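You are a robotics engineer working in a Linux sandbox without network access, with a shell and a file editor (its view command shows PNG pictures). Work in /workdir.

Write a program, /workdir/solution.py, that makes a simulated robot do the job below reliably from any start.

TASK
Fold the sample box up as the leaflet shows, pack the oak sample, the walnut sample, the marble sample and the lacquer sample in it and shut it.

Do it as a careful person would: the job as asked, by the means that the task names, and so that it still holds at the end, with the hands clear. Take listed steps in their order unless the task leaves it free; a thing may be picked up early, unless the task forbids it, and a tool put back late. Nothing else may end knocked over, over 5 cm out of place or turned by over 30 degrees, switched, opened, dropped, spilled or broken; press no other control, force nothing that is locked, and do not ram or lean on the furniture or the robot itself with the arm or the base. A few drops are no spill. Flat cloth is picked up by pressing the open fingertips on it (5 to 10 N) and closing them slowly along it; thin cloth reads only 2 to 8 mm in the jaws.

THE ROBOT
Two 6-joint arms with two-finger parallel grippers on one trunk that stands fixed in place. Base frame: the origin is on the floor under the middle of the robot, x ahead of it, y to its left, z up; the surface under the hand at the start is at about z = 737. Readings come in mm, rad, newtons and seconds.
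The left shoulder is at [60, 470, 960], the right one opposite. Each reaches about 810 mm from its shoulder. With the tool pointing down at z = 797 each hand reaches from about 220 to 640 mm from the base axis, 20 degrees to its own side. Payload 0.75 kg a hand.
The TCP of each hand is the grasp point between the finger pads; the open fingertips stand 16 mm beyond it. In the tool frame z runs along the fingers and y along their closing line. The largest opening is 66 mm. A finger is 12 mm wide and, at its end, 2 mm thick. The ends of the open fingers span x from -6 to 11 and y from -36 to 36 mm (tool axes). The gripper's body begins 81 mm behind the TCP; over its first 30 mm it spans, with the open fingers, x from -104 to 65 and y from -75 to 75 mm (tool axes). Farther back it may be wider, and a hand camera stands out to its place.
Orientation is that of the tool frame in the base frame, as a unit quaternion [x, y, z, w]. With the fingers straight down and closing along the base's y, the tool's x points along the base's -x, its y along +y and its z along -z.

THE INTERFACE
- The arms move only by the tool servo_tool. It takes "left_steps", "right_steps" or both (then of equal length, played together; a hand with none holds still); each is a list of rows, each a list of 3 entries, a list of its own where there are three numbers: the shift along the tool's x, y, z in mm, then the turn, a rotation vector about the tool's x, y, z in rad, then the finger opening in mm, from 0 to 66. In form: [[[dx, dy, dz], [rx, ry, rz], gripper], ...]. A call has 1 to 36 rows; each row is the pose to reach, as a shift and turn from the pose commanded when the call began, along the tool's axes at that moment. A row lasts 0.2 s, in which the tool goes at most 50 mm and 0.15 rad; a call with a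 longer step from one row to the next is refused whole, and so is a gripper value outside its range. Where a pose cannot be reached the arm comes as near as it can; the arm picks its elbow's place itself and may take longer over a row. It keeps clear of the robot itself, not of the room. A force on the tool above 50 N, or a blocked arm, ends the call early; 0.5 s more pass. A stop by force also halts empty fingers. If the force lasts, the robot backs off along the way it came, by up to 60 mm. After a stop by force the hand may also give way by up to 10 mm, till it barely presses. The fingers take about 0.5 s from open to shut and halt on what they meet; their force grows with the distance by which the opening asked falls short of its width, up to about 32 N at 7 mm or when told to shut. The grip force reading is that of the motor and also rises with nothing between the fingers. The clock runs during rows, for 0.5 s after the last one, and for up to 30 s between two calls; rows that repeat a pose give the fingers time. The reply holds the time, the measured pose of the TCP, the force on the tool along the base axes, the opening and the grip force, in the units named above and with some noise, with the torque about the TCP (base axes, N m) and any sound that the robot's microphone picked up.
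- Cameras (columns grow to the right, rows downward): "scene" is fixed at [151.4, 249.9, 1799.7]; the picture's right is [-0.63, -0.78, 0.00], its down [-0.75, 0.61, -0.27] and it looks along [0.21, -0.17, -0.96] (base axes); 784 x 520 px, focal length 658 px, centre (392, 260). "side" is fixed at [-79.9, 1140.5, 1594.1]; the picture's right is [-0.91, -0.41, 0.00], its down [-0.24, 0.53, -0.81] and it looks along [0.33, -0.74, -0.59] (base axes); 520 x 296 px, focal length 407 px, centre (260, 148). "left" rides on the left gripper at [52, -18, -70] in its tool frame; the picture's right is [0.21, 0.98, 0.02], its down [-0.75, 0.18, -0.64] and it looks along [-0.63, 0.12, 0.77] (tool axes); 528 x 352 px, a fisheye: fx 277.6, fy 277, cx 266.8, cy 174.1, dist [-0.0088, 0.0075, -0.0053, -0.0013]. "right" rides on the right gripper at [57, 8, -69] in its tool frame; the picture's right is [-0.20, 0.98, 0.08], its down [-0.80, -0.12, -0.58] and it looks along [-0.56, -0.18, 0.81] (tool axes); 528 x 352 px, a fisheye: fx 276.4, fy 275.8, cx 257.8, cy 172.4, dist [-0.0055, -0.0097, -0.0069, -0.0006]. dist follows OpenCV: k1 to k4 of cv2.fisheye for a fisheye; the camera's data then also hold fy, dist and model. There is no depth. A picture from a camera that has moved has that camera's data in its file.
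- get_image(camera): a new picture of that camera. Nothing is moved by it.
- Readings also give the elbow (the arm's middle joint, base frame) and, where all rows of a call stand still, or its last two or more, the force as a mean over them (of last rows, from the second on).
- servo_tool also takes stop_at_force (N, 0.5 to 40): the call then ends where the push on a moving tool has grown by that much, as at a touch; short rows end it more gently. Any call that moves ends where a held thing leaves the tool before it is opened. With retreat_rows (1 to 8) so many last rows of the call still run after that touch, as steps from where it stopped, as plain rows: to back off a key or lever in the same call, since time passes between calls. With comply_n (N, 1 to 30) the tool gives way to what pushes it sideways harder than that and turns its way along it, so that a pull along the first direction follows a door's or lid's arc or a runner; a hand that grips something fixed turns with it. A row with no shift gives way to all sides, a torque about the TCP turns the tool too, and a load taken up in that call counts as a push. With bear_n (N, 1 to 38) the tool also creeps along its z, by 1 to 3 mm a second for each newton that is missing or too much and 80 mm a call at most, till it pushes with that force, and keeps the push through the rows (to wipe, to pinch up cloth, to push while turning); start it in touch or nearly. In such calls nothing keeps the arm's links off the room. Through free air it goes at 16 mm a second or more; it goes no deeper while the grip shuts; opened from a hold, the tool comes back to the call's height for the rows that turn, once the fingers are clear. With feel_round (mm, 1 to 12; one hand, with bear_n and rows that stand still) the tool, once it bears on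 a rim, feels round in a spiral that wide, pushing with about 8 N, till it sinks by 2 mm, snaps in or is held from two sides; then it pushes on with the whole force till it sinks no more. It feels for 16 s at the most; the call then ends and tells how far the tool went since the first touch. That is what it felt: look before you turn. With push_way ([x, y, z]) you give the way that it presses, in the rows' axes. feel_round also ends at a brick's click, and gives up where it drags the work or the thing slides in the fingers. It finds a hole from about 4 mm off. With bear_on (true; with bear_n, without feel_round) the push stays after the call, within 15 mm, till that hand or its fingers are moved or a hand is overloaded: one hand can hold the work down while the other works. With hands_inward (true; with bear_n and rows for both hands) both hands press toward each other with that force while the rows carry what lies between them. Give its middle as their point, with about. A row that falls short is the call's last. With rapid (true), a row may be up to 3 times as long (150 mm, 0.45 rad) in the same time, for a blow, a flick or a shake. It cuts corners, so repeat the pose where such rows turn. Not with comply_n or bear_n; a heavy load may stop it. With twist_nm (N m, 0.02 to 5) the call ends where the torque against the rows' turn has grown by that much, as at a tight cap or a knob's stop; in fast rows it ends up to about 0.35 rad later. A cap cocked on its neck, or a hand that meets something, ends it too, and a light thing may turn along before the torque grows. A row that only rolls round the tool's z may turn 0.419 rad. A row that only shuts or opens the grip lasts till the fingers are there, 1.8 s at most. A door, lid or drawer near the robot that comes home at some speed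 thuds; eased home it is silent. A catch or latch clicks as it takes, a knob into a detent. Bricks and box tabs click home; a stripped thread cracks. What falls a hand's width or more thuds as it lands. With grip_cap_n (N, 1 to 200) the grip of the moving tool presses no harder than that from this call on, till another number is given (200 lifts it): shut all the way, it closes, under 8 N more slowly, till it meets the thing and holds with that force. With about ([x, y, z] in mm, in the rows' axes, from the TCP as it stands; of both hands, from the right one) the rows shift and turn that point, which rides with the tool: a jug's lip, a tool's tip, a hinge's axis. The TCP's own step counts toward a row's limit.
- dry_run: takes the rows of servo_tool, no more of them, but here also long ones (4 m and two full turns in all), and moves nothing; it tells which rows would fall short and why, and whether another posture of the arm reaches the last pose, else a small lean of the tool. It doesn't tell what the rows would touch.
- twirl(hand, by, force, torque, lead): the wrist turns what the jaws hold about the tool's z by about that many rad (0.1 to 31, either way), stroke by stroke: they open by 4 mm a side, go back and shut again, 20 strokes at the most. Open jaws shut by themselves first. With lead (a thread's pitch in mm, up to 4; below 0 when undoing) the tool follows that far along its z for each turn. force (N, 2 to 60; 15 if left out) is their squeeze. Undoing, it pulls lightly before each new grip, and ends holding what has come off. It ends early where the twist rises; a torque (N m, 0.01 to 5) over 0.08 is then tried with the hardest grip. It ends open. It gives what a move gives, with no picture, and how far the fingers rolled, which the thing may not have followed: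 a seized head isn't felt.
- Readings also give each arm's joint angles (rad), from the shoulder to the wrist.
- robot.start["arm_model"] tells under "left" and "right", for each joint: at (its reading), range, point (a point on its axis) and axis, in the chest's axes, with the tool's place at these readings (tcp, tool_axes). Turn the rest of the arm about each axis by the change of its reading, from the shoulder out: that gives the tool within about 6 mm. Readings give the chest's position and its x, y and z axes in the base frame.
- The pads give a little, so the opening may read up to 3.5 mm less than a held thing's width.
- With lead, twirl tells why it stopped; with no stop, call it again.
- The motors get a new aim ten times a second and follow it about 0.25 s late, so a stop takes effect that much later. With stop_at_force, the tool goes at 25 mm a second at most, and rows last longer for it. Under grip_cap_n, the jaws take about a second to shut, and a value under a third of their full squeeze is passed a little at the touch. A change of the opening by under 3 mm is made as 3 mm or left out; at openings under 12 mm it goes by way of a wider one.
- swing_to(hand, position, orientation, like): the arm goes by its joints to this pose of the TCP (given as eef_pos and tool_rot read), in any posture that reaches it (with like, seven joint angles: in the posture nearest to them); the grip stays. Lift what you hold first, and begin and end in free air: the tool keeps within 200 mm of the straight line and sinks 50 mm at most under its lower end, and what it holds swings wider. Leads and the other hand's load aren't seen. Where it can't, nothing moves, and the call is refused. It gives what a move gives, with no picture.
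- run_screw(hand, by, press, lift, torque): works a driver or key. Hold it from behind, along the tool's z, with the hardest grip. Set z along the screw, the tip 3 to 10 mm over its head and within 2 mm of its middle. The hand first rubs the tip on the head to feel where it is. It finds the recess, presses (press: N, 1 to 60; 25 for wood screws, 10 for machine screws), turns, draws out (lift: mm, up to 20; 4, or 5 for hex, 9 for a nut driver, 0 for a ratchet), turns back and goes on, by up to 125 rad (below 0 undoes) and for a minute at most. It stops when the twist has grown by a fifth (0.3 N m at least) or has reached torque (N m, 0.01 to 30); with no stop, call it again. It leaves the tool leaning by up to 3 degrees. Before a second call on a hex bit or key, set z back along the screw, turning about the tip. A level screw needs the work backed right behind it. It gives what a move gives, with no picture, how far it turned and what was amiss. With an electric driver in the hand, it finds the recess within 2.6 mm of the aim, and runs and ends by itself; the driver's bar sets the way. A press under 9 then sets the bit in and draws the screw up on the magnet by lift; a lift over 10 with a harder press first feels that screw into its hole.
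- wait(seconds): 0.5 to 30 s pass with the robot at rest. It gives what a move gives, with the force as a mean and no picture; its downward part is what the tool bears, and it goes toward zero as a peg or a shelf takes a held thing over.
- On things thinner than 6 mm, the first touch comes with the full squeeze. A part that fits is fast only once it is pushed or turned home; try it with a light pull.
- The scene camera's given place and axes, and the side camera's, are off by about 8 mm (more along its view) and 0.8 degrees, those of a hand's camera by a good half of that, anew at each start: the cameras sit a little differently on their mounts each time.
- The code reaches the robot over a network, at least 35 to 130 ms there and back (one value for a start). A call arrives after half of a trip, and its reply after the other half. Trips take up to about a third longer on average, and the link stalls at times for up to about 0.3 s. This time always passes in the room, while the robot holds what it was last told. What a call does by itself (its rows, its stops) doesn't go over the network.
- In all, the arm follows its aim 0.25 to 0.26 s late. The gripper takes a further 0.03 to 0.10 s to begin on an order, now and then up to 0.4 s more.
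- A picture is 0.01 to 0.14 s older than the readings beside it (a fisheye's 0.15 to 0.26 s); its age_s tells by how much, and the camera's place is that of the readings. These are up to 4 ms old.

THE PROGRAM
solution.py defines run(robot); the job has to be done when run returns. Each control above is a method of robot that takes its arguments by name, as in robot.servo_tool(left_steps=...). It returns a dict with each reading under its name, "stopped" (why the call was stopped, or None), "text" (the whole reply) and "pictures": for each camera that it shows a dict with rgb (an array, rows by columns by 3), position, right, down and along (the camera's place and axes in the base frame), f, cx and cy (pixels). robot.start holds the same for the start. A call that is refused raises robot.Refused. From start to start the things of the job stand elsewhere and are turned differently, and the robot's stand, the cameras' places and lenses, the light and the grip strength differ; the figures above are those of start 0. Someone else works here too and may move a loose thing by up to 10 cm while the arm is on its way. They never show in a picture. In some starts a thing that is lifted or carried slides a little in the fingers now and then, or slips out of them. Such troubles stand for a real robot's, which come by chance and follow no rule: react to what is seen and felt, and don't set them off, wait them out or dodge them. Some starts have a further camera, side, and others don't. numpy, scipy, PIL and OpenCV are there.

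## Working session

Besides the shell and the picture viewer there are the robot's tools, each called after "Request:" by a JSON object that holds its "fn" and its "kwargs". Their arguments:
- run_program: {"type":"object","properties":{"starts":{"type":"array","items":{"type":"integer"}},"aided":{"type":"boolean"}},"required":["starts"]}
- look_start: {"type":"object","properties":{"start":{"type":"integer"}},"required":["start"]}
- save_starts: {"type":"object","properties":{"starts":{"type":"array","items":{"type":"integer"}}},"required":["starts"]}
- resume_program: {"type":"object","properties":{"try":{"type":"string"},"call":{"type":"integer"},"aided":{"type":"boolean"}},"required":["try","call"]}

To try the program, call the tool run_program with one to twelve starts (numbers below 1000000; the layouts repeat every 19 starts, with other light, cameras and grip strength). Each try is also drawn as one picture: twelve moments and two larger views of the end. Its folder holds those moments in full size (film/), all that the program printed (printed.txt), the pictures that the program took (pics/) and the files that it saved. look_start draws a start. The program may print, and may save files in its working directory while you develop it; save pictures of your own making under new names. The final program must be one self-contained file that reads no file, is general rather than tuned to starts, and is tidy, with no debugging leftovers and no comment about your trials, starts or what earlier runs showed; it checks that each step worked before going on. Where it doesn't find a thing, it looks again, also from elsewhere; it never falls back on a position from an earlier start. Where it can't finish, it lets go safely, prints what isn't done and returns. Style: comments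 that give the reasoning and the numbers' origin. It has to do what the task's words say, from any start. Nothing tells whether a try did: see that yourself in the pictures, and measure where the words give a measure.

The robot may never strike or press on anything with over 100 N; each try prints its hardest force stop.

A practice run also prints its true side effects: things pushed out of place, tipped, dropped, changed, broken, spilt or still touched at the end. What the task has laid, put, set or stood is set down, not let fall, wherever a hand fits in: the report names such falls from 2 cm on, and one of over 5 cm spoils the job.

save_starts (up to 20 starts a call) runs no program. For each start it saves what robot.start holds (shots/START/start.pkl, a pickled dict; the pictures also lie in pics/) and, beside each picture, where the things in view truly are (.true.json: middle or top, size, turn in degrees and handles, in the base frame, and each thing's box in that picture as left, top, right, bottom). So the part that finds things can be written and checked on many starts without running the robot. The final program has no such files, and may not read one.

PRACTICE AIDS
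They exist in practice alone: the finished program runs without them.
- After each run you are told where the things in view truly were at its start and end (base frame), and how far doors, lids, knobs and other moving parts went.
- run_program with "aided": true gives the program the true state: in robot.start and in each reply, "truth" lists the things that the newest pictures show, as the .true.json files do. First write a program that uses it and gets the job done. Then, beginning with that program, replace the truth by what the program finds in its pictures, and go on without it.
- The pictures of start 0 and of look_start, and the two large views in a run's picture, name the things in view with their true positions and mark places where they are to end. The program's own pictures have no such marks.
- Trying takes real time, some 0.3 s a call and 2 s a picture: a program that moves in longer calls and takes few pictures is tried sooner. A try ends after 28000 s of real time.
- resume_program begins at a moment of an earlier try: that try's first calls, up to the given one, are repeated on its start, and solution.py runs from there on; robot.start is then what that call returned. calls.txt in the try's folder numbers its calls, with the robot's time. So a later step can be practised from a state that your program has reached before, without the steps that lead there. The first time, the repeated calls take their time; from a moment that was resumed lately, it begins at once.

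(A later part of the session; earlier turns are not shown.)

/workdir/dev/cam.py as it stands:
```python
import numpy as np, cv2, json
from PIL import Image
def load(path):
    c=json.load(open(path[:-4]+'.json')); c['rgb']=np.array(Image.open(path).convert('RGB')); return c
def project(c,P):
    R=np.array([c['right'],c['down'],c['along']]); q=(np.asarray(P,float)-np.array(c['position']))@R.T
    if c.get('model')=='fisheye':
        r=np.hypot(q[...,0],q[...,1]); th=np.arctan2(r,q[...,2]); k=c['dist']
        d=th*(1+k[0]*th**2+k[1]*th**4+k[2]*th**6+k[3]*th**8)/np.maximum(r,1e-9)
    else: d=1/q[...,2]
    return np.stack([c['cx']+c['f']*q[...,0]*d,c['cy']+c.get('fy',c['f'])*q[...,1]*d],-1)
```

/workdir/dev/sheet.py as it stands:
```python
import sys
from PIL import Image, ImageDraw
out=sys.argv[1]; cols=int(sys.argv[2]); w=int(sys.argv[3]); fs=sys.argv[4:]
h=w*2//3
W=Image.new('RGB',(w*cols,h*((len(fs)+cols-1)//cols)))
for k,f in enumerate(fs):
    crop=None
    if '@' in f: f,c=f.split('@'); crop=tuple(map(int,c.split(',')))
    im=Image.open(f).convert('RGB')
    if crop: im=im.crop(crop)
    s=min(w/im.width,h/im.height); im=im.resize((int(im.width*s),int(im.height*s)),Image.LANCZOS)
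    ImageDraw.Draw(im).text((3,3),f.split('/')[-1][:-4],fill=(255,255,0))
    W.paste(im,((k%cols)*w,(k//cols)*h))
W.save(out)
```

```bash
cd /workdir && for i in 10 11 12 13 14 15 16 17 18 19 20 21 22 23 24; do echo "#e$i"; cat dev/e$i.py; done | cut -c1-220; ls runs/049_start4 runs/049_start4/*/; python3 - <<'E'
import json
t=json.load(open('shots/4/pics/000_scene.true.json'))
for x in t['things']: print(json.dumps(x)[:420])
E
```

```text
#e10
def side_up(b,sx,lean,t1=50,t2=45):
    W=b.W; a=b.A['left']
    R=lambda t:Ry(-sx*t)@Rx(-lean)@Rz(-90)@DOWN
    off=lambda w=None:np.array([6*np.sign(lean),-sx*(a.width if w is None else w)/2,0])
    st=lambda tag:b.state(tag,'left',off())
    b.setbox(); x=sx*(91.5-11); t0=-2.7
    b.go(left=[W([x,0,70],R(t0),66,off(66))]); b.go(left=[W([x,0,8],R(t0),66,off(66))],fix=3)
    a.force=np.array([0,0,-15]); b.go(left=[W([x,0,2],R(t0),66,off())],free=False,hold=1)
    b.go(left=[W([x,0,2],R(t0),0,off(59))],free=False,hold=6,grip_cap_n=8); st('shut')
    for t in(10,30,t1):
        b.go(left=[W([x,0,2],R(t),0,off(a.width-t/15))],free=False,astep=0.05); st(f't{t}')
    a.force=np.zeros(3); b.go(left=[W([x,0,2],R(t1),62,off(62))],free=False,hold=2); st('open'); b.setbox()
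    x2=sx*(91.5-21)
    b.go(left=[W([x,0,10],R(t1),66,off(66)),W([x,0,10],R(0),66,off(66)),W([x2,0,8],R(0),66,off(66))],fix=2); st('again')
    a.force=np.array([0,0,-15]); b.go(left=[W([x2,0,2],R(0),66,off())],free=False)
    b.go(left=[W([x2,0,2],R(0),0,off(61))],free=False,hold=5); st('shut')
    for t in(10,20,30,38,t2):
        b.go(left=[W([x2,0,2],R(t),0,off(a.width-3))],free=False,astep=0.05); st(f't{t}')
    b.pic('left')
    a.force=np.zeros(3); b.setbox(); p=b.tip('left',off()); st('now')
    b.go(left=[W(p+[0,0,4],R(t2),30,off(10))],free=False,hold=2); st('open')
    b.go(left=[W([sx*91,0,12],R(0),50)],hold=2); st('open')
    b.wait(10); st('later')
    b.go(left=[W([sx*91,0,70],R(0),50)])
def main(b):
    W=b.W; a=b.A['left']
    b.go(left=[W([0,0,80],Rz(-90)@DOWN,66)],right=[([420,-200,950],DOWN,66)])
    side_up(b,1,0)
    side_up(b,-1,0)
#e11
def main(b):
    b.go(left=[b.W([0,150,130],Rz(-60)@DOWN,66)])
    hold(b,'right',(10,-85),want=-35)
    flap_up(b,'left',(91.5,0),0,48,122,along=(0,20,40,60))
    flap_up(b,'left',(-91.5,0),180,48,122,along=(0,-20,-40,-60))
    b.wait(10); b.state('later')
#e12
def main(b):
    b.go(right=[([420,-200,950],DOWN,66)])
    b.name='RS'; ratchet(b,'left',(91.5,0),0,48)
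    b.name='LS'; ratchet(b,'left',(-91.5,0),180,48,cap=3)
    b.wait(20); b.state('later')
#e13
def main(b):
    a=b.A['left']; b.go(left=[(a.goal[0]+[0,0,60],None),b.W([0,150,130],Rz(-60)@DOWN,66)]); b.setbox()
    hold(b,'right',(-25,-65),want=-25)
    arc(b,'left',(91.5,0),0,48,175,along=(20,40))
    b.pic('scene','left')
#e14
def main(b):
    a=b.A['left']; b.setbox(); h='left'
    sig=71
    # loose pinch on the back right ear, turned about its crease
    S=Ry(90-sig); H=np.array([91.5,83,1.5])
    def P(phi,z,g,flip):
        Q=S@Rz(phi); return b.W(H+Q@[0,36,z],Rz(phi)@frame([0,0,-1],[flip,0,0]),g)
    mk=lambda flip:[P(p,34,8,flip) for p in range(0,171,34)]
    (flip,),q=best(b,h,mk,[(1,),(-1,)],now(b,'right'))
    travel(b,h,P(0,60,30,flip),q,z=70); b.go(left=[P(0,32,30,flip)],fix=1); b.go(left=[P(0,32,10,flip)],hold=3,grip_cap_n=200); b.state('in',h)
    for p in(45,90,120,140,155,170):
        b.go(left=[P(p-15,32,10,flip),P(p,32,10,flip)],free=False,step=5); b.state(f'e{p}',h)
    b.go(left=[P(x,32,10,flip) for x in(150,120,90,75)]+[P(75,32,30,flip),P(75,70,30,flip)]); b.state('free',h)
    p=lambda r,z:finger(b,[r,10,z],0,20,0,1)
    travel(b,h,p(115,34),a.ik(*p(115,34)[:2],np.array([.5,.9,1.2,.4,1,-1.2])),z=70)
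    b.go(left=[p(87,37),p(75,33),p(65,25),p(60,15)],free=False,step=5); b.state('s',h,[0,33,0])
    for F in(8,16,24):
        a.force=np.array([0,0,-F]); b.go(left=[p(60,15)],free=False); b.state(f's{F}',h,[0,33,0])
#e15
def main(b):
    a=b.A['left']; b.setbox(); h='left'
    p=lambda t,r=39:finger(b,[91.5+r*cs(t)[0]+1.5*cs(t)[1],30,1.5+r*cs(t)[1]-1.5*cs(t)[0]],0,15,0,1)
    b.go(left=[p(55,60),p(55)],fix=1)
    b.go(left=[p(80),p(100),p(120)],free=False,step=5); b.state('s',h,[0,33,0])
    for t,F in((130,4),(140,8),(150,12),(155,18),(160,24),(160,30)):
        a.force=b.BR@np.array([-F*cs(t)[1]*.7,0,F*cs(t)[0]]); b.go(left=[p(t)],free=False); b.state(f's{t} {F}',h,[0,33,0])
    a.force=np.zeros(3); b.go(left=[p(t) for t in(150,130,110,90,70,60)],free=False); b.state('free',h)
    b.wait(20); b.state('free',h)
#e16
def main(b):
    b.go(right=[([420,-200,950],DOWN,66)])
    lift(b,'left',(-91.5,0),180,48)
    lift(b,'left',(91.5,0),0,48)
    b.go(left=[b.W([0,150,130],Rz(-60)@DOWN,66)])
    hold(b,'right',(0,-60),want=-30,w=50)
    arc(b,'left',(91.5,0),0,48,137,along=(20,40,60))
    arc(b,'left',(-91.5,0),180,48,137,along=(-20,-40,-60))
    ear(b,'left',1,1,72); ear(b,'left',-1,1,72)
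    release(b,'right',80); b.go(right=[b.W([0,-220,130],b.BR.T@b.A['right'].goal[1],66)])
    hold(b,'right',(0,-170),want=-35)
    ear(b,'left',1,-1,72); ear(b,'left',-1,-1,72)
    release(b,'right',80); b.go(left=[b.W([0,150,130],Rz(-60)@DOWN,66)]); b.pic('left')
#e17
def main(b):
    b.go(right=[([380,-230,900],DOWN,66)]); b.last=dict(b.last,truth=b.r.get_image(camera='right')['truth']+b.last['truth']); b.n+=1
    pick(b,'right','lacquer'); a=b.A['right']; p=a.goal[0]+[0,-90,0]
    b.go(right=[(p,None),(p-[0,0,36],None)]); b.go(right=[(None,None,66)],hold=3); b.go(right=[(p+[0,0,60],None)])
    drag(b,'left',(0,35),(0,-80,0),-6)
    hold(b,'left',(0,60),want=35,w=56)
    front_lift(b,'right')
    front_up(b,'right')
    roll(b,'right')
#e18
def main(b):
    t=b.T()['sample box']; t['centre']=[402,38,733]; t['yaw']=1; b.setbox()
    hold(b,'left',(0,60),want=35,w=56)
    front_lift(b,'right')
    front_up(b,'right')
    roll(b,'right')
#e19
def main(b):
    if hasattr(b.r,'Refused'):
        pick(b,'right','lacquer'); a=b.A['right']; p=a.goal[0]+[0,-90,0]
        b.go(right=[(p,None),(p-[0,0,36],None)]); b.go(right=[(None,None,66)],hold=3); b.go(right=[(p+[0,0,100],None)])
        drag(b,'left',(0,35),(-22,-65,0),-6)
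    else:
        t=b.T()['sample box']; t['centre']=[389,54,733]; t['yaw']=1; b.setbox(); b.go(right=[([330,-250,900],DOWN,66)])
    lift(b,'left',(-91.5,20),180,48)
    lift(b,'left',(91.5,65),0,48)
    b.go(left=[b.W([0,150,130],Rz(-60)@DOWN,66)])
    hold(b,'right',(0,-30),az=90,want=0,w=66,F=18)
    arc(b,'left',(91.5,0),0,48,163,along=(40,60,70),Fend=30,pause=1)
    arc(b,'left',(-91.5,0),180,48,168,along=(-40,-60,-70),Fend=30)
    ear(b,'left',1,1,88); ear(b,'left',-1,1,88)
    release(b,'right',80); b.go(right=[b.W([0,-220,130],b.BR.T@b.A['right'].goal[1],66)])
    hold(b,'left',(0,140),want=10)
    ear(b,'right',1,-1,88); ear(b,'right',-1,-1,88)
    release(b,'left',80); b.go(right=[b.W([0,-220,130],b.BR.T@b.A['right'].goal[1],66)]); b.pic('left')
#e20
def main(b):
    release(b,'right',80); b.go(right=[b.W([0,-220,130],b.BR.T@b.A['right'].goal[1],66)])
    if hasattr(b.r,'Refused'):
        drag(b,'left',(0,35),(60,0,0),0)
    else:
        t=b.T()['sample box']; t['centre']=[424,56,733]; t['yaw']=1; b.setbox()
    b.go(left=[b.W([0,150,130],Rz(-60)@DOWN,66)])
    hold(b,'right',(10,-55),want=-35,w=56,F=18)
    arc(b,'left',(-91.5,0),180,48,155,along=(-20,-40),Fend=24,pause=(3,7,20))
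    ear(b,'left',1,1,88); ear(b,'left',-1,1,88)
    release(b,'right',80); b.go(right=[b.W([0,-220,130],b.BR.T@b.A['right'].goal[1],66)])
    hold(b,'left',(0,140),want=10)
    ear(b,'right',1,-1,88); ear(b,'right',-1,-1,88)
    release(b,'left',80); b.go(right=[b.W([0,-220,130],b.BR.T@b.A['right'].goal[1],66)]); b.pic('left')
    hold(b,'left',(0,30),want=25,w=56,flips=(-1,))
    front_lift(b,'right')
    front_up(b,'right')
    roll(b,'right')
#e21
def main(b):
    ear(b,'left',1,1,87,phi0=-27); ear(b,'left',-1,1,83,phi0=-14)
    release(b,'right',80); b.go(right=[b.W([0,-220,130],b.BR.T@b.A['right'].goal[1],66)])
    if hasattr(b.r,'Refused'): drag(b,'left',(0,140),(-35,-10,0),0)
    else:
        t=b.T()['sample box']; t['centre']=[392,42,733]; t['yaw']=1; b.setbox()
    hold(b,'left',(0,140),want=10)
    ear(b,'right',1,-1,87,phi0=-29); ear(b,'right',-1,-1,83,phi0=-14)
    release(b,'left',80); b.go(right=[b.W([0,-220,130],b.BR.T@b.A['right'].goal[1],66)]); b.pic('left')
    if min(b.ang().get(n,90) for n in('LFE','RFE'))<60 and hasattr(b.r,'Refused'): return
    hold(b,'left',(0,30),want=25,w=50,flips=(-1,))
    front_lift(b,'right')
    front_up(b,'right')
    roll(b,'right')
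#e22
def main(b):
    a=b.A['left']; rec=[]
    P=[b.W(p,grip_R(az,l,0,1),66) for p,az,l in(([0,0,120],90,10),([100,200,100],60,0),([-60,250,150],90,-10),([80,20,80],120,20),([0,100,200],90,0),([0,0,120],90,10))]
    def tour(tag):
        for w in P:
            a.trim[:]=0; b.go(left=[w]); b.log(tag,(a.p-a.goal[0]).round(1),(a.q-a.qd)*1000); rec.append((tag,a.qc.copy(),a.q-a.off,a.side.copy()))
    tour('start')
    p,R=a.fk0(a.qc); p=p+[0,30,30]
    r=b.r.swing_to(hand='left',position=p.tolist(),orientation=Rot.from_matrix(R).as_quat().tolist()); b.log(r['text']); b.log(p,Rot.from_matrix(R).as_quat())
    a.read(r); a.qc=a.ik(p+a.shift,R,a.qc); a.qd=a.q.copy(); a.goal=(a.p,a.R)
    tour('swing')
    r=b.r.servo_tool(left_steps=[[[0,5*i,0],[0,0,0],66] for i in range(1,12)],stop_at_force=.5); b.log(r['text'])
    a.read(r); a.qc=a.q-a.off
    r=b.r.wait(seconds=1); b.log(r['left_eef_pos'],r['right_eef_pos']); a.read(r); a.qd=a.q.copy(); a.goal=(a.p,a.R)
    tour('stop')
    pickle.dump(rec,open('rec.pkl','wb'))
#e23
def main(b):
    h='right'; a=b.A[h]; a.force=np.zeros(3); b.setbox()
    b.go(right=[(a.p+[-10,-60,1],None)],free=False,step=8); b.state('moved',h)
    a=b.A[h]; b.setbox(); p0,R0=a.p.copy(),a.R.copy(); c=b.Bp+b.BR@[0,-88,49]; a.force=np.array([0,0,-14.])
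    for t in(6,12,16,20,24,28):
        S=b.BR@Rx(-t)@b.BR.T; b.go(**{h:[(c+S@(p0-c),S@R0,0)]},free=False,astep=.05,hold=1); b.state(f'rock {t}',h)
    b.pic('left','right','scene')
    a.force=np.zeros(3); b.go(**{h:[(None,None,30),(p0,R0,30)]},free=False,hold=3); b.state('open',h); release(b,h,70); b.state('free',h)
    b.pic('left','right')
#e24
def main(b):
    lid_in(b,'left')
runs/049_start4:
calls.txt
film
film.png
log.txt
pics
printed.txt
solution.py
states.pkl

runs/049_start4/film/:
00_731s.png
01_770s.png
02_770s.png
03_813s.png
04_856s.png
05_903s.png
06_903s.png
07_912s.png
08_969s.png
09_999s.png
10_999s.png
11_1000s.png

runs/049_start4/pics/:
384_scene.json
384_scene.png
393_right.json
393_right.png
394_left.json
394_left.png
395_scene.json
395_scene.png
{"name": "sample box", "centre": [411.0, 119.0, 733.0], "size": [183.0, 173.0, 3.0], "yaw": 6.0, "tilt": 0, "foot_top_z": [731.0, 734.0], "box": [371, 250, 465, 349]}
{"name": "oak sample", "centre": [558.0, -128.0, 740.0], "size": [47.0, 60.0, 18.0], "yaw": 19.0, "tilt": 0, "foot_top_z": [731.0, 749.0], "box": [258, 335, 294, 365]}
{"name": "sample box inside", "top": [411.0, 120.0, 734.0], "size": [156.0, 136.0], "yaw": 6.0}
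{"name": "walnut sample", "centre": [422.0, -217.0, 740.0], "size": [47.0, 60.0, 18.0], "yaw": -43.0, "tilt": 0, "foot_top_z": [731.0, 749.0], "box": [230, 253, 268, 292]}
{"name": "marble sample", "centre": [517.0, -280.0, 740.0], "size": [47.0, 60.0, 18.0], "yaw": -156.0, "tilt": 0, "foot_top_z": [731.0, 749.0], "box": [186, 298, 223, 330]}
{"name": "lacquer sample", "centre": [331.0, -157.0, 740.0], "size": [47.0, 60.0, 18.0], "yaw": 121.0, "tilt": 0, "foot_top_z": [731.0, 749.0], "box": [274, 217, 306, 253]}
{"name": "sample box left front ear", "centre": [309.0, -6.0, 733.0], "handles": [[321.0, -28.0, 733.0]], "moves": "turns", "axis": [-0.99, -0.11, 0.0], "pivot": [305.0, 23.0, 733.0], "now": -0.0, "shut_open": [90.0, 0.0], "box": [350, 228, 381, 249]}
{"name": "sample box left side", "centre": [296.0, 105.0, 733.0], "moves": "turns", "axis": [-0.11, 0.99, 0.0], "pivot": [320.0, 108.0, 733.0], "now": 0.0, "shut_open": [90.0, 0.0], "box": [379, 228, 464, 256]}
{"name": "sample box front wall", "centre": [424.0, 8.0, 733.0], "moves": "turns", "axis": [-0.99, -0.11, 0.0], "pivot": [421.0, 32.0, 733.0], "now": -0.0, "shut_open": [90.0, 0.0], "box": [345, 248, 378, 343]}
{"name": "sample box wall top", "centre": [427.0, -19.0, 733.0], "moves": "turns", "axis": [-0.99, -0.11, 0.0], "pivot": [426.0, -15.0, 733.0], "now": -0.0, "shut_open": [90.0, 0.0], "box": [342, 250, 354, 339]}
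{"name": "sample box inner wall", "centre": [430.0, -45.0, 733.0], "handles": [[432.0, -61.0, 733.0]], "moves": "turns", "axis": [-0.99, -0.11, 0.0], "pivot": [427.0, -22.0, 733.0], "now": 0.0, "shut_open": [90.0, 0.0], "box": [318, 250, 351, 339]}
{"name": "sample box left back ear", "centre": [284.0, 215.0, 733.0], "handles": [[291.0, 236.0, 733.0]], "moves": "turns", "axis": [0.99, 0.11, 0.0], "pivot": [286.0, 188.0, 733.0], "now": 0.0, "shut_open": [90.0, 0.0], "box": [463, 234, 492, 256]}
{"name": "sample box back wall", "centre": [399.0, 229.0, 733.0], "moves": "turns", "axis": [0.99, 0.11, 0.0], "pivot": [401.0, 205.0, 733.0], "now": -0.0, "shut_open": [90.0, 0.0], "box": [463, 256, 490, 350]}
{"name": "sample box right front ear", "centre": [539.0, 20.0, 733.0], "handles": [[537.0, -3.0, 733.0]], "moves": "turns", "axis": [-0.99, -0.11, 0.0], "pivot": [536.0, 49.0, 733.0], "now": -0.0, "shut_open": [90.0, 0.0], "box": [339, 342, 372, 367]}
{"name": "sample box right side", "centre": [526.0, 132.0, 733.0], "moves": "turns", "axis": [0.11, -0.99, 0.0], "pivot": [502.0, 129.0, 733.0], "now": 0.0, "shut_open": [90.0, 0.0], "box": [370, 342, 461, 374]}
{"name": "sample box left lid wing", "centre": [281.0, 325.0, 733.0], "handles": [[267.0, 334.0, 733.0]], "moves": "turns", "axis": [-0.11, 0.99, 0.0], "pivot": [300.0, 324.0, 733.0], "now": 0.0, "shut_open": [90.0, 0.0], "box": [493, 242, 569, 265]}
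```

View /workdir/start0/pics/000_scene.png

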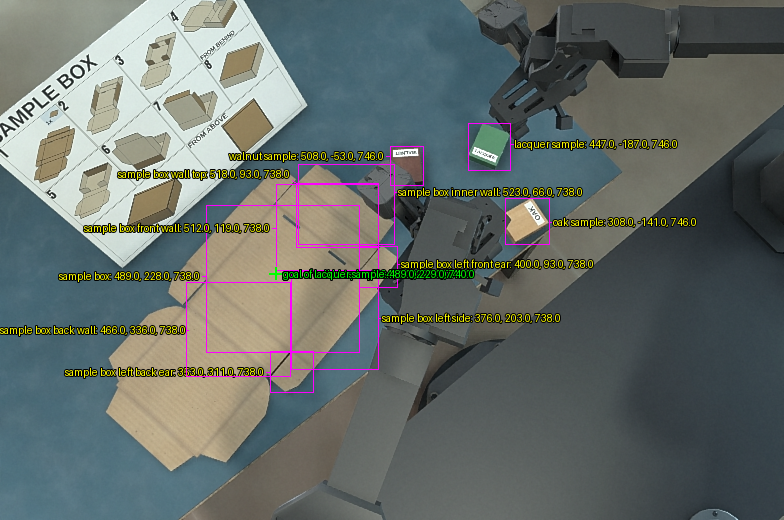

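```bash
cd /workdir && cat tmp/rect.py; python3 - <<'E'
import json,glob
for n in (0,4,5,12):
  T={}
  for f in glob.glob(f'shots/{n}/pics/*.true.json'):
    for t in json.load(open(f))['things']: T[t['name']]=t
  print(n,[k for k in T if 'sample' not in k],T.get('leaflet'))
E
```

```text
import sys; sys.path.insert(0,'dev')
from cam import *
import glob
for f in glob.glob('shots/*/pics/000_s*.json'):
    if 'true' in f: continue
    c=json.load(open(f))
    if 'dist' in c: print(f,c)
c=load('runs/002_start0/pics/000_scene.png')
c=load('shots/4/pics/000_scene.png')
T={t['name']:t for t in json.load(open('shots/4/pics/000_scene.true.json'))['things']}
b=T['sample box']; a=np.radians(b['yaw']); s=2.6
yy,xx=np.meshgrid(np.arange(-220,380,1/s),np.arange(-170,170,1/s))
P=np.stack([b['centre'][0]+xx*np.cos(a)-yy*np.sin(a),b['centre'][1]+xx*np.sin(a)+yy*np.cos(a),0*xx+b['centre'][2]+1.5],-1)
uv=project(c,P).astype(np.float32)
im=cv2.remap(c['rgb'],uv[...,0],uv[...,1],cv2.INTER_CUBIC)
Image.fromarray(im).save('tmp/s.png')
0 [] None
4 [] None
5 [] None
12 ['leaflet'] {'name': 'leaflet', 'centre': [486.0, 574.0, 870.0], 'size': [420.0, 193.0, 265.0], 'yaw': -42.0, 'tilt': 0, 'foot_top_z': [737.0, 1003.0], 'box': [244, -10, 558, 338]}
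```

View /workdir/tmp/leaf0.png

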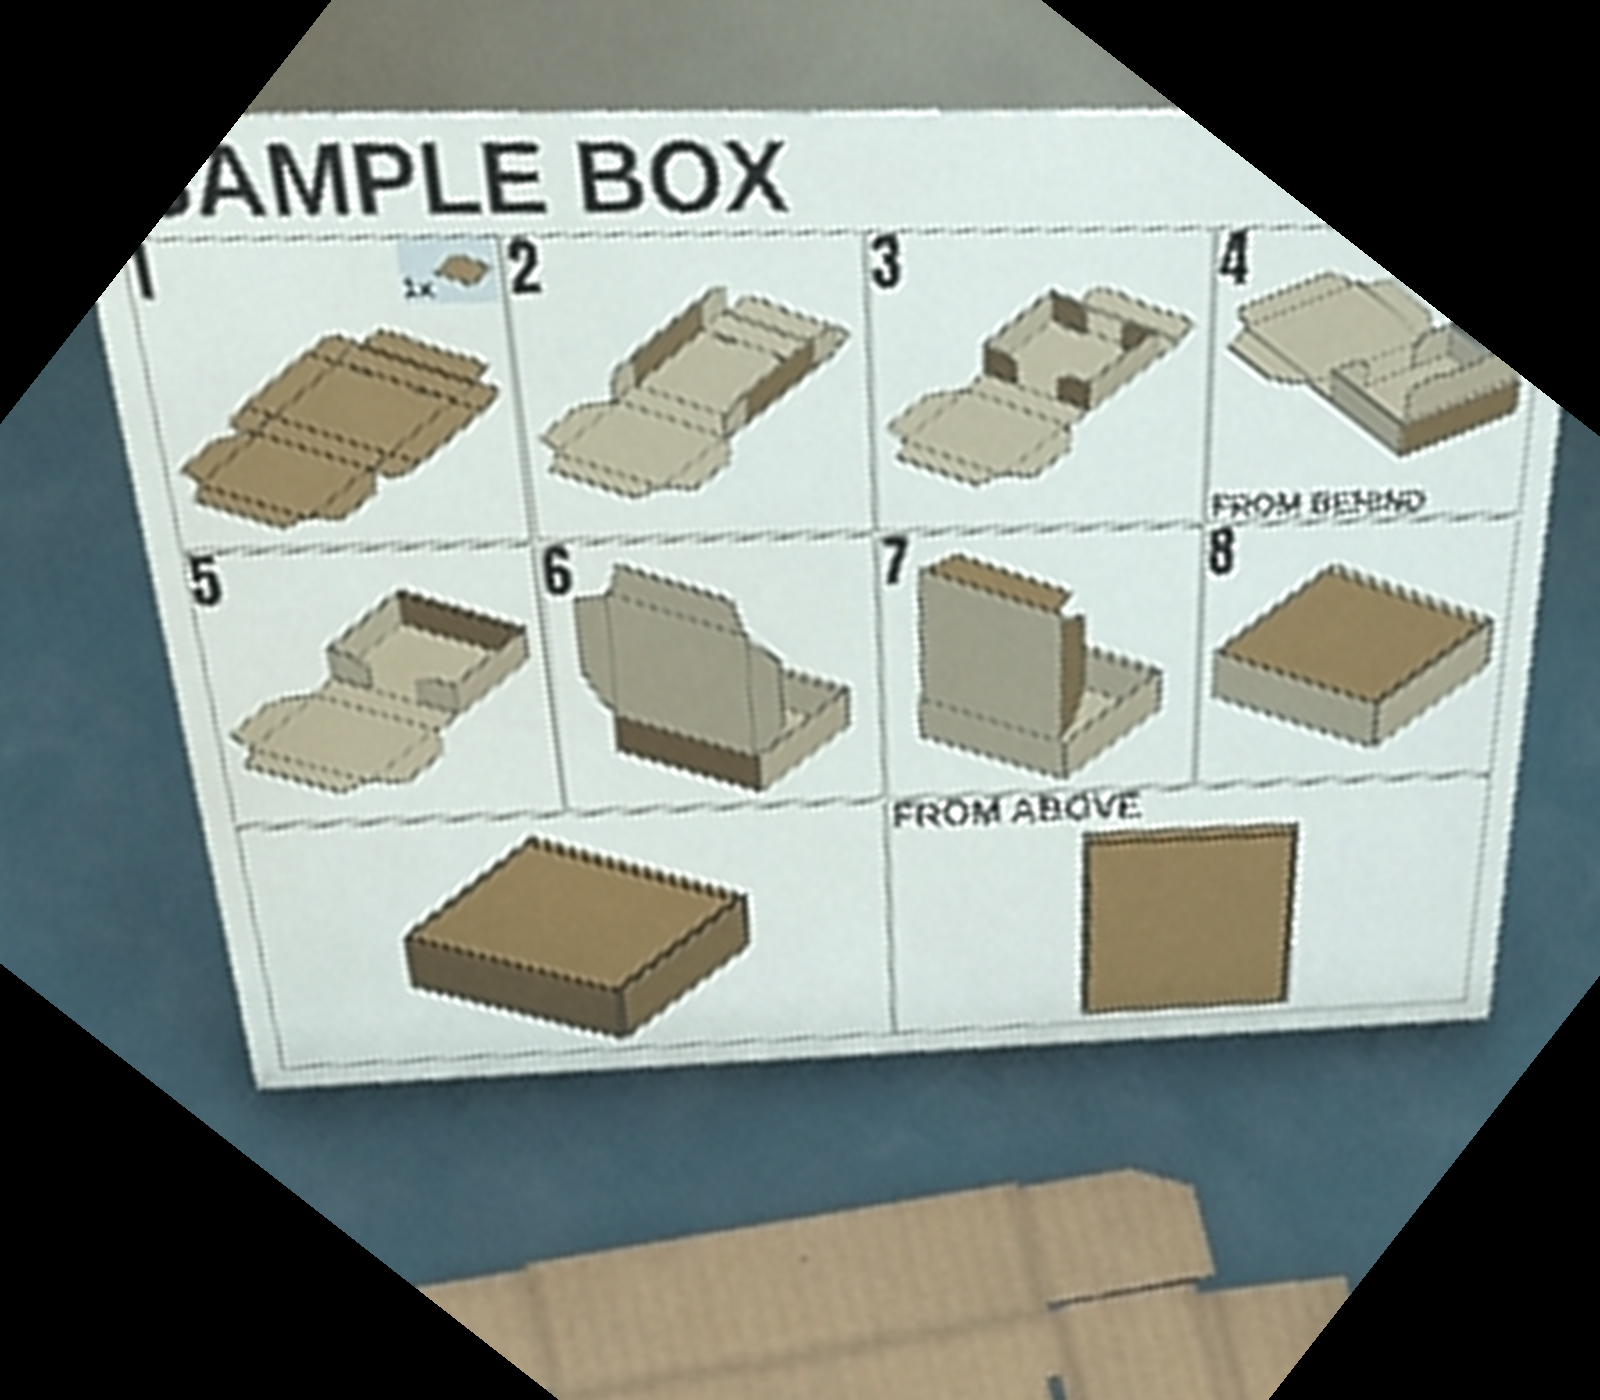

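```bash
cd /workdir && python3 tmp/top.py; for r in 032 035 041 042 048 049; do d=$(ls -d runs/${r}_*); echo $d $(stat -c %y $d/solution.py $d/film.png | cut -c12-19) $(tail -1 $d/calls.txt | cut -c1-60); done
```

```text
0 [489.0, 228.0] 12.0 None [(308, -141), (508, -53), (348, -17), (447, -187)]
1 [373.0, 129.0] -12.0 None [(449, -283), (561, -149), (254, -151), (224, -258)]
2 [481.0, 190.0] 13.0 None [(457, -168), (305, -159), (531, -239), (364, -62)]
3 [424.0, 181.0] 3.0 None [(276, -15), (410, -159), (541, -130), (433, -62)]
4 [411.0, 119.0] 6.0 None [(558, -128), (422, -217), (517, -280), (331, -157)]
5 [304.0, 249.0] 48.0 None [(579, 3), (547, -100), (604, 117), (442, -23)]
6 [345.0, 307.0] 17.0 None [(500, 26), (383, -49), (270, -27), (477, -122)]
7 [379.0, 164.0] 13.0 None [(431, -102), (492, -225), (391, -264), (316, -112)]
8 [374.0, 224.0] 8.0 None [(386, -147), (297, -45), (510, -135), (313, -211)]
9 [412.0, 219.0] -13.0 None [(319, -197), (614, -166), (310, -34), (447, -78)]
10 [321.0, 123.0] 24.0 None [(631, -154), (515, 144), (453, -104), (536, -8)]
11 [403.0, 100.0] 20.0 None [(577, -249), (507, -172), (467, -295), (331, -172)]
12 [275.0, 244.0] 43.0 ([486.0, 574.0], -42.0) [(517, 18), (426, 23), (566, 128), (546, 226)]
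13 [481.0, 33.0] 7.0 None [(460, -227), (374, -199), (605, -163), (304, -123)]
14 [399.0, 244.0] 7.0 None [(419, -22), (294, -173), (284, -68), (429, -147)]
15 [472.0, 234.0] 2.0 None [(567, -73), (350, -78), (543, -199), (465, -111)]
16 [477.0, 244.0] -3.0 None [(411, -27), (282, -92), (298, 6), (535, -5)]
17 [377.0, 114.0] 15.0 None [(571, -119), (369, -152), (468, -107), (302, -263)]
18 [333.0, 52.0] -7.0 None [(384, -182), (507, -234), (267, -312), (491, -394)]
runs/032_start4 10:21:30 00:00:00 176 498.6 s get_image
runs/035_start4 10:31:38 00:00:00 182 518.8 s get_image
runs/041_start4 10:42:30 00:00:00 206 557.5 s get_image
runs/042_start4 10:47:19 00:00:00 284 774.0 s get_image
runs/048_start4 11:06:10 00:00:00 325 915.6 s get_image
runs/049_start4 11:12:12 00:00:00 336 999.5 s get_image
```

View /workdir/tmp/s.png

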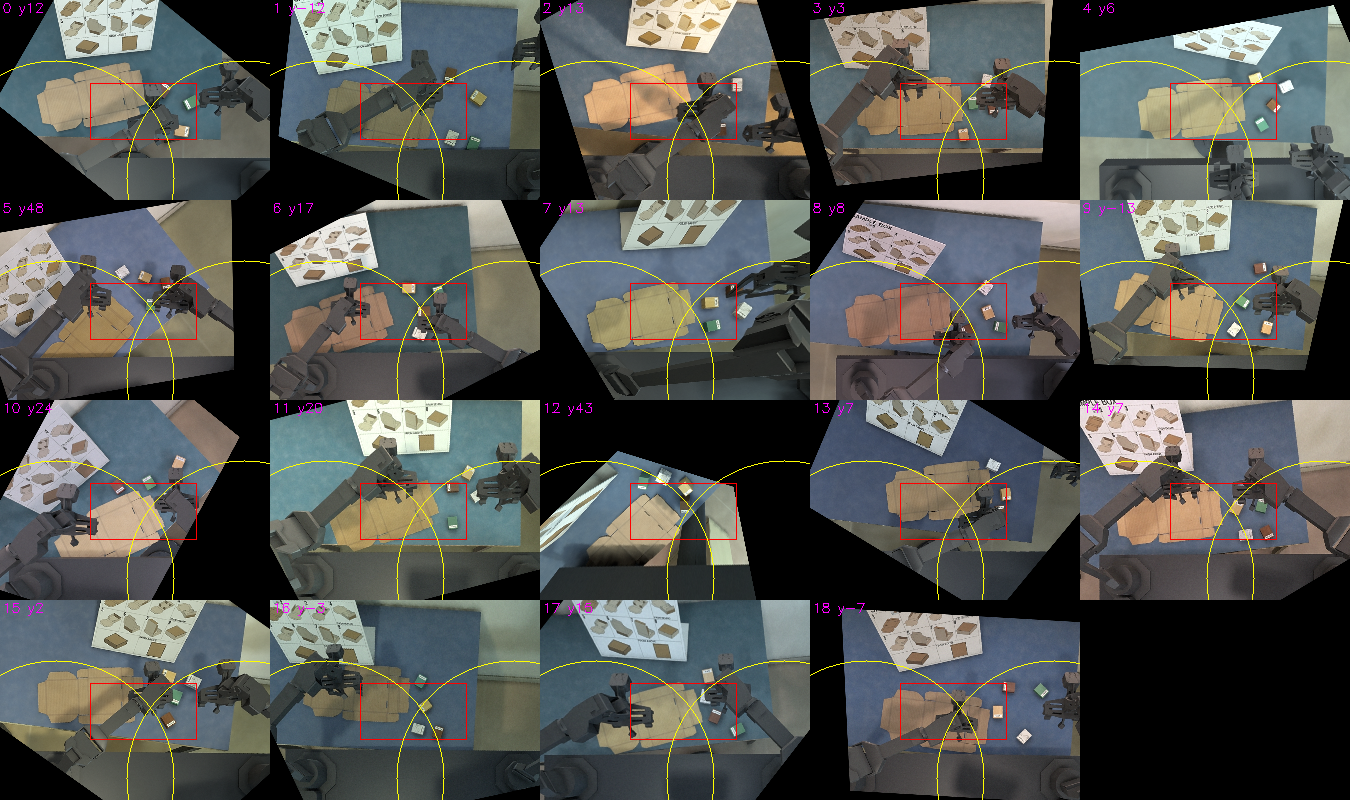

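```bash
cd /workdir && ls runs/03[2-9]*/pics/*.png runs/04*/pics/*.png | tr '\n' ' ' | sed 's/_start4\/pics//g; s/runs\///g'; python3 dev/sheet.py tmp/s.png 2 700 shots/5/pics/000_scene.png shots/12/pics/000_scene.png shots/10/pics/000_scene.png shots/12/pics/000_right.png
```

```text
032/177_left.png 032/204_left.png 032/207_left.png 032/215_left.png 033/190_left.png 033/205_left.png 033/208_left.png 033/216_left.png 035/199_left.png 035/213_left.png 035/216_left.png 035/223_left.png 036/227_left.png 036/231_left.png 037/230_left.png 037/233_left.png 040/251_left.png 040/252_right.png 041/245_left.png 041/246_right.png 041/247_scene.png 041/250_left.png 041/251_right.png 042/336_left.png 043/338_left.png 043/364_scene.png 043/365_left.png 043/376_right.png 043/379_right.png 044/339_left.png 044/364_scene.png 044/365_left.png 044/376_right.png 044/379_right.png 045/376_scene.png 045/377_left.png 045/388_right.png 045/391_right.png 046/388_right.png 046/392_right.png 046/393_left.png 046/394_scene.png 047/397_right.png 047/400_right.png 047/401_left.png 047/402_scene.png 048/373_scene.png 048/381_scene.png 049/384_scene.png 049/393_right.png 049/394_left.png 049/395_scene.png 
```

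View /workdir/tmp/s.png

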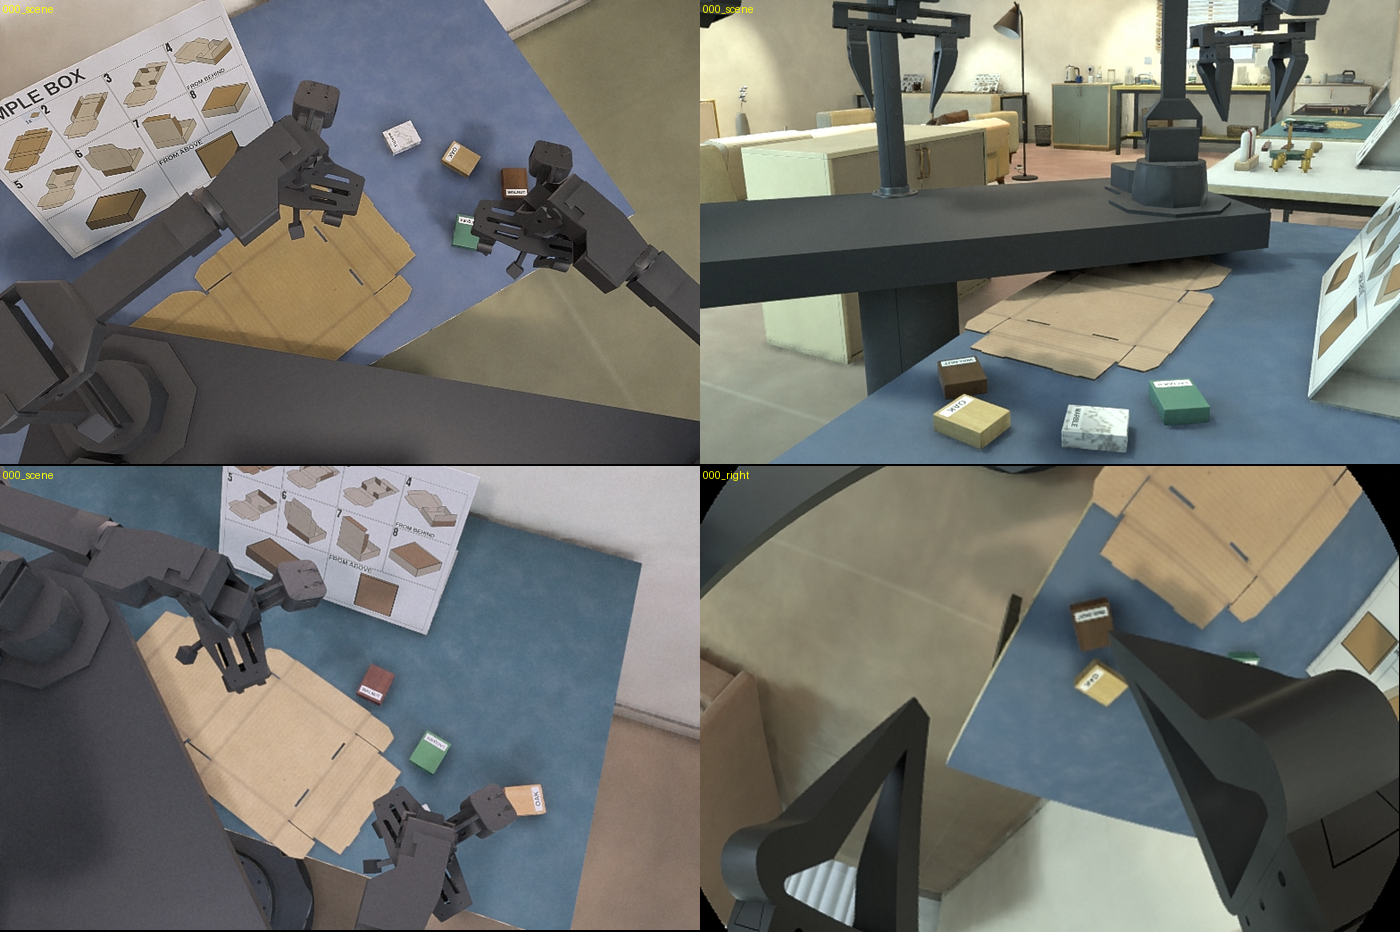

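```bash
cd /workdir && python3 dev/sheet.py tmp/s.png 2 700 runs/032_start4/pics/177_left.png runs/041_start4/pics/251_right.png runs/042_start4/pics/336_left.png runs/049_start4/pics/394_left.png runs/035_start4/pics/199_left.png runs/049_start4/pics/393_right.png; cat runs/049_start4/pics/394_left.json; python3 - <<'E'
import pickle,numpy as np
np.set_printoptions(precision=2,suppress=True,linewidth=200)
from scipy.spatial.transform import Rotation as Rot
for n in range(19):
    s=pickle.load(open(f'shots/{n}/start.pkl','rb')); o=[]
    for h in('left','right'):
        c=s['pictures'][h]; R=Rot.from_quat(s[h+'_tool_rot']).as_matrix()
        o+=[np.round(s[h+'_eef_pos']),np.round(R.T@(np.array(c['position'])-s[h+'_eef_pos'])),R.T@c['along'],round(c['f']),c.get('model','pin')[:3]]
    print(n,*o,c['rgb'].shape[:2],len(s['pictures']))
print([k for k in s])
E
```

```text
{"position": [400.8, -91.0, 945.1], "right": [-0.9474, -0.2845, 0.1465], "down": [-0.2993, 0.9497, -0.0918], "along": [-0.113, -0.1308, -0.9849], "f": 245.8, "cx": 261.7, "cy": 173.0, "fy": 245.2, "dist": [0.0103, 0.0104, -0.0033, -0.0015], "model": "fisheye", "age_s": 0.214}0 [ 274.   96. 1055.] [ 53. -17. -69.] [-0.63  0.12  0.77] 278 fis [ 382. -169.  981.] [ 56.   7. -68.] [-0.56 -0.18  0.81] 276 fis (352, 528) 4
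1 [ 282.   68. 1049.] [ 46.  -8. -65.] [-0.62  0.17  0.77] 270 fis [ 452. -349.  993.] [ 52.  18. -64.] [-0.54 -0.21  0.81] 264 fis (352, 528) 4
2 [ 333.  119. 1049.] [ 55. -14. -71.] [-0.65  0.12  0.75] 258 fis [ 273.  -98. 1063.] [ 54.   9. -68.] [-0.56 -0.16  0.82] 246 fis (352, 528) 4
3 [ 364.  208. 1033.] [ 56.  -8. -66.] [-0.55  0.13  0.82] 250 fis [ 339. -103.  981.] [ 55.   8. -66.] [-0.53 -0.21  0.82] 270 fis (352, 528) 4
4 [ 288.   33. 1039.] [ 56.  -9. -67.] [-0.52  0.12  0.85] 246 fis [ 358. -215. 1056.] [ 55.  17. -69.] [-0.57 -0.21  0.79] 272 fis (352, 528) 4
5 [ 341.  243. 1058.] [ 47. -16. -67.] [-0.54  0.19  0.82] 258 fis [350. -50. 975.] [ 54.   8. -69.] [-0.51 -0.2   0.84] 260 fis (352, 528) 4
6 [353. 270. 979.] [ 47. -12. -68.] [-0.56  0.08  0.83] 250 fis [ 283.  -65. 1045.] [ 49.  13. -70.] [-0.54 -0.09  0.84] 263 fis (352, 528) 4
7 [ 338.  108. 1009.] [ 54. -14. -66.] [-0.55  0.21  0.81] 273 fis [ 323. -146. 1046.] [ 49.  17. -66.] [-0.63 -0.16  0.76] 247 fis (352, 528) 4
8 [ 324.  142. 1020.] [ 50.  -7. -69.] [-0.52  0.13  0.84] 259 fis [ 379. -175.  988.] [ 49.   7. -66.] [-0.53 -0.16  0.83] 250 fis (352, 528) 4
9 [413. 217. 976.] [ 50.  -8. -70.] [-0.51  0.14  0.85] 280 fis [ 335. -116.  987.] [ 50.  18. -68.] [-0.55 -0.16  0.82] 248 fis (352, 528) 4
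10 [ 315.  164. 1070.] [ 49. -17. -66.] [-0.6   0.23  0.77] 248 fis [ 389. -152.  971.] [ 55.  11. -68.] [-0.59 -0.13  0.79] 282 fis (352, 528) 4
11 [ 350.   55. 1026.] [ 52. -18. -66.] [-0.58  0.18  0.8 ] 252 fis [ 323. -266. 1058.] [ 48.  15. -67.] [-0.63 -0.2   0.75] 268 fis (352, 528) 4
12 [ 386.  398. 1030.] [ 51. -15. -69.] [-0.55  0.1   0.83] 248 fis [ 290.   -8. 1048.] [ 52.  19. -69.] [-0.6  -0.16  0.79] 251 fis (352, 528) 4
13 [ 288.   34. 1048.] [ 50. -10. -68.] [-0.63  0.16  0.76] 242 fis [ 482. -336.  982.] [ 51.  14. -68.] [-0.57 -0.11  0.82] 262 fis (352, 528) 4
14 [379. 176. 981.] [ 49. -16. -65.] [-0.56  0.13  0.82] 255 fis [ 340.  -95. 1023.] [ 55.   8. -68.] [-0.54 -0.22  0.81] 259 fis (352, 528) 4
15 [ 324.  144. 1043.] [ 57. -12. -70.] [-0.61  0.23  0.76] 242 fis [ 336. -112. 1039.] [ 45.   8. -64.] [-0.61 -0.12  0.79] 283 fis (352, 528) 4
16 [ 360.  213. 1032.] [ 48. -16. -65.] [-0.61  0.19  0.77] 278 fis [ 358. -674.  946.] [ 49.   9. -65.] [-0.52 -0.09  0.85] 260 fis (352, 528) 4
17 [ 276.   90. 1054.] [ 52. -13. -69.] [-0.62  0.22  0.76] 249 fis [ 358. -215. 1003.] [ 51.  14. -67.] [-0.53 -0.16  0.83] 248 fis (352, 528) 4
18 [289.  -6. 937.] [ 45. -16. -65.] [-0.5   0.2   0.84] 267 fis [ 332. -374.  998.] [ 44.  17. -66.] [-0.54 -0.21  0.81] 250 fis (352, 528) 4
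['stopped', 'text', 't', 'left_eef_pos', 'left_tool_rot', 'left_force', 'left_wrist_torque', 'left_width', 'left_grip_force', 'left_joint angles', 'left_elbow', 'right_eef_pos', 'right_tool_rot', 'right_force', 'right_wrist_torque', 'right_width', 'right_grip_force', 'right_joint angles', 'right_elbow', 'chest position', 'chest axes', 'pictures', 'arm_model']
```

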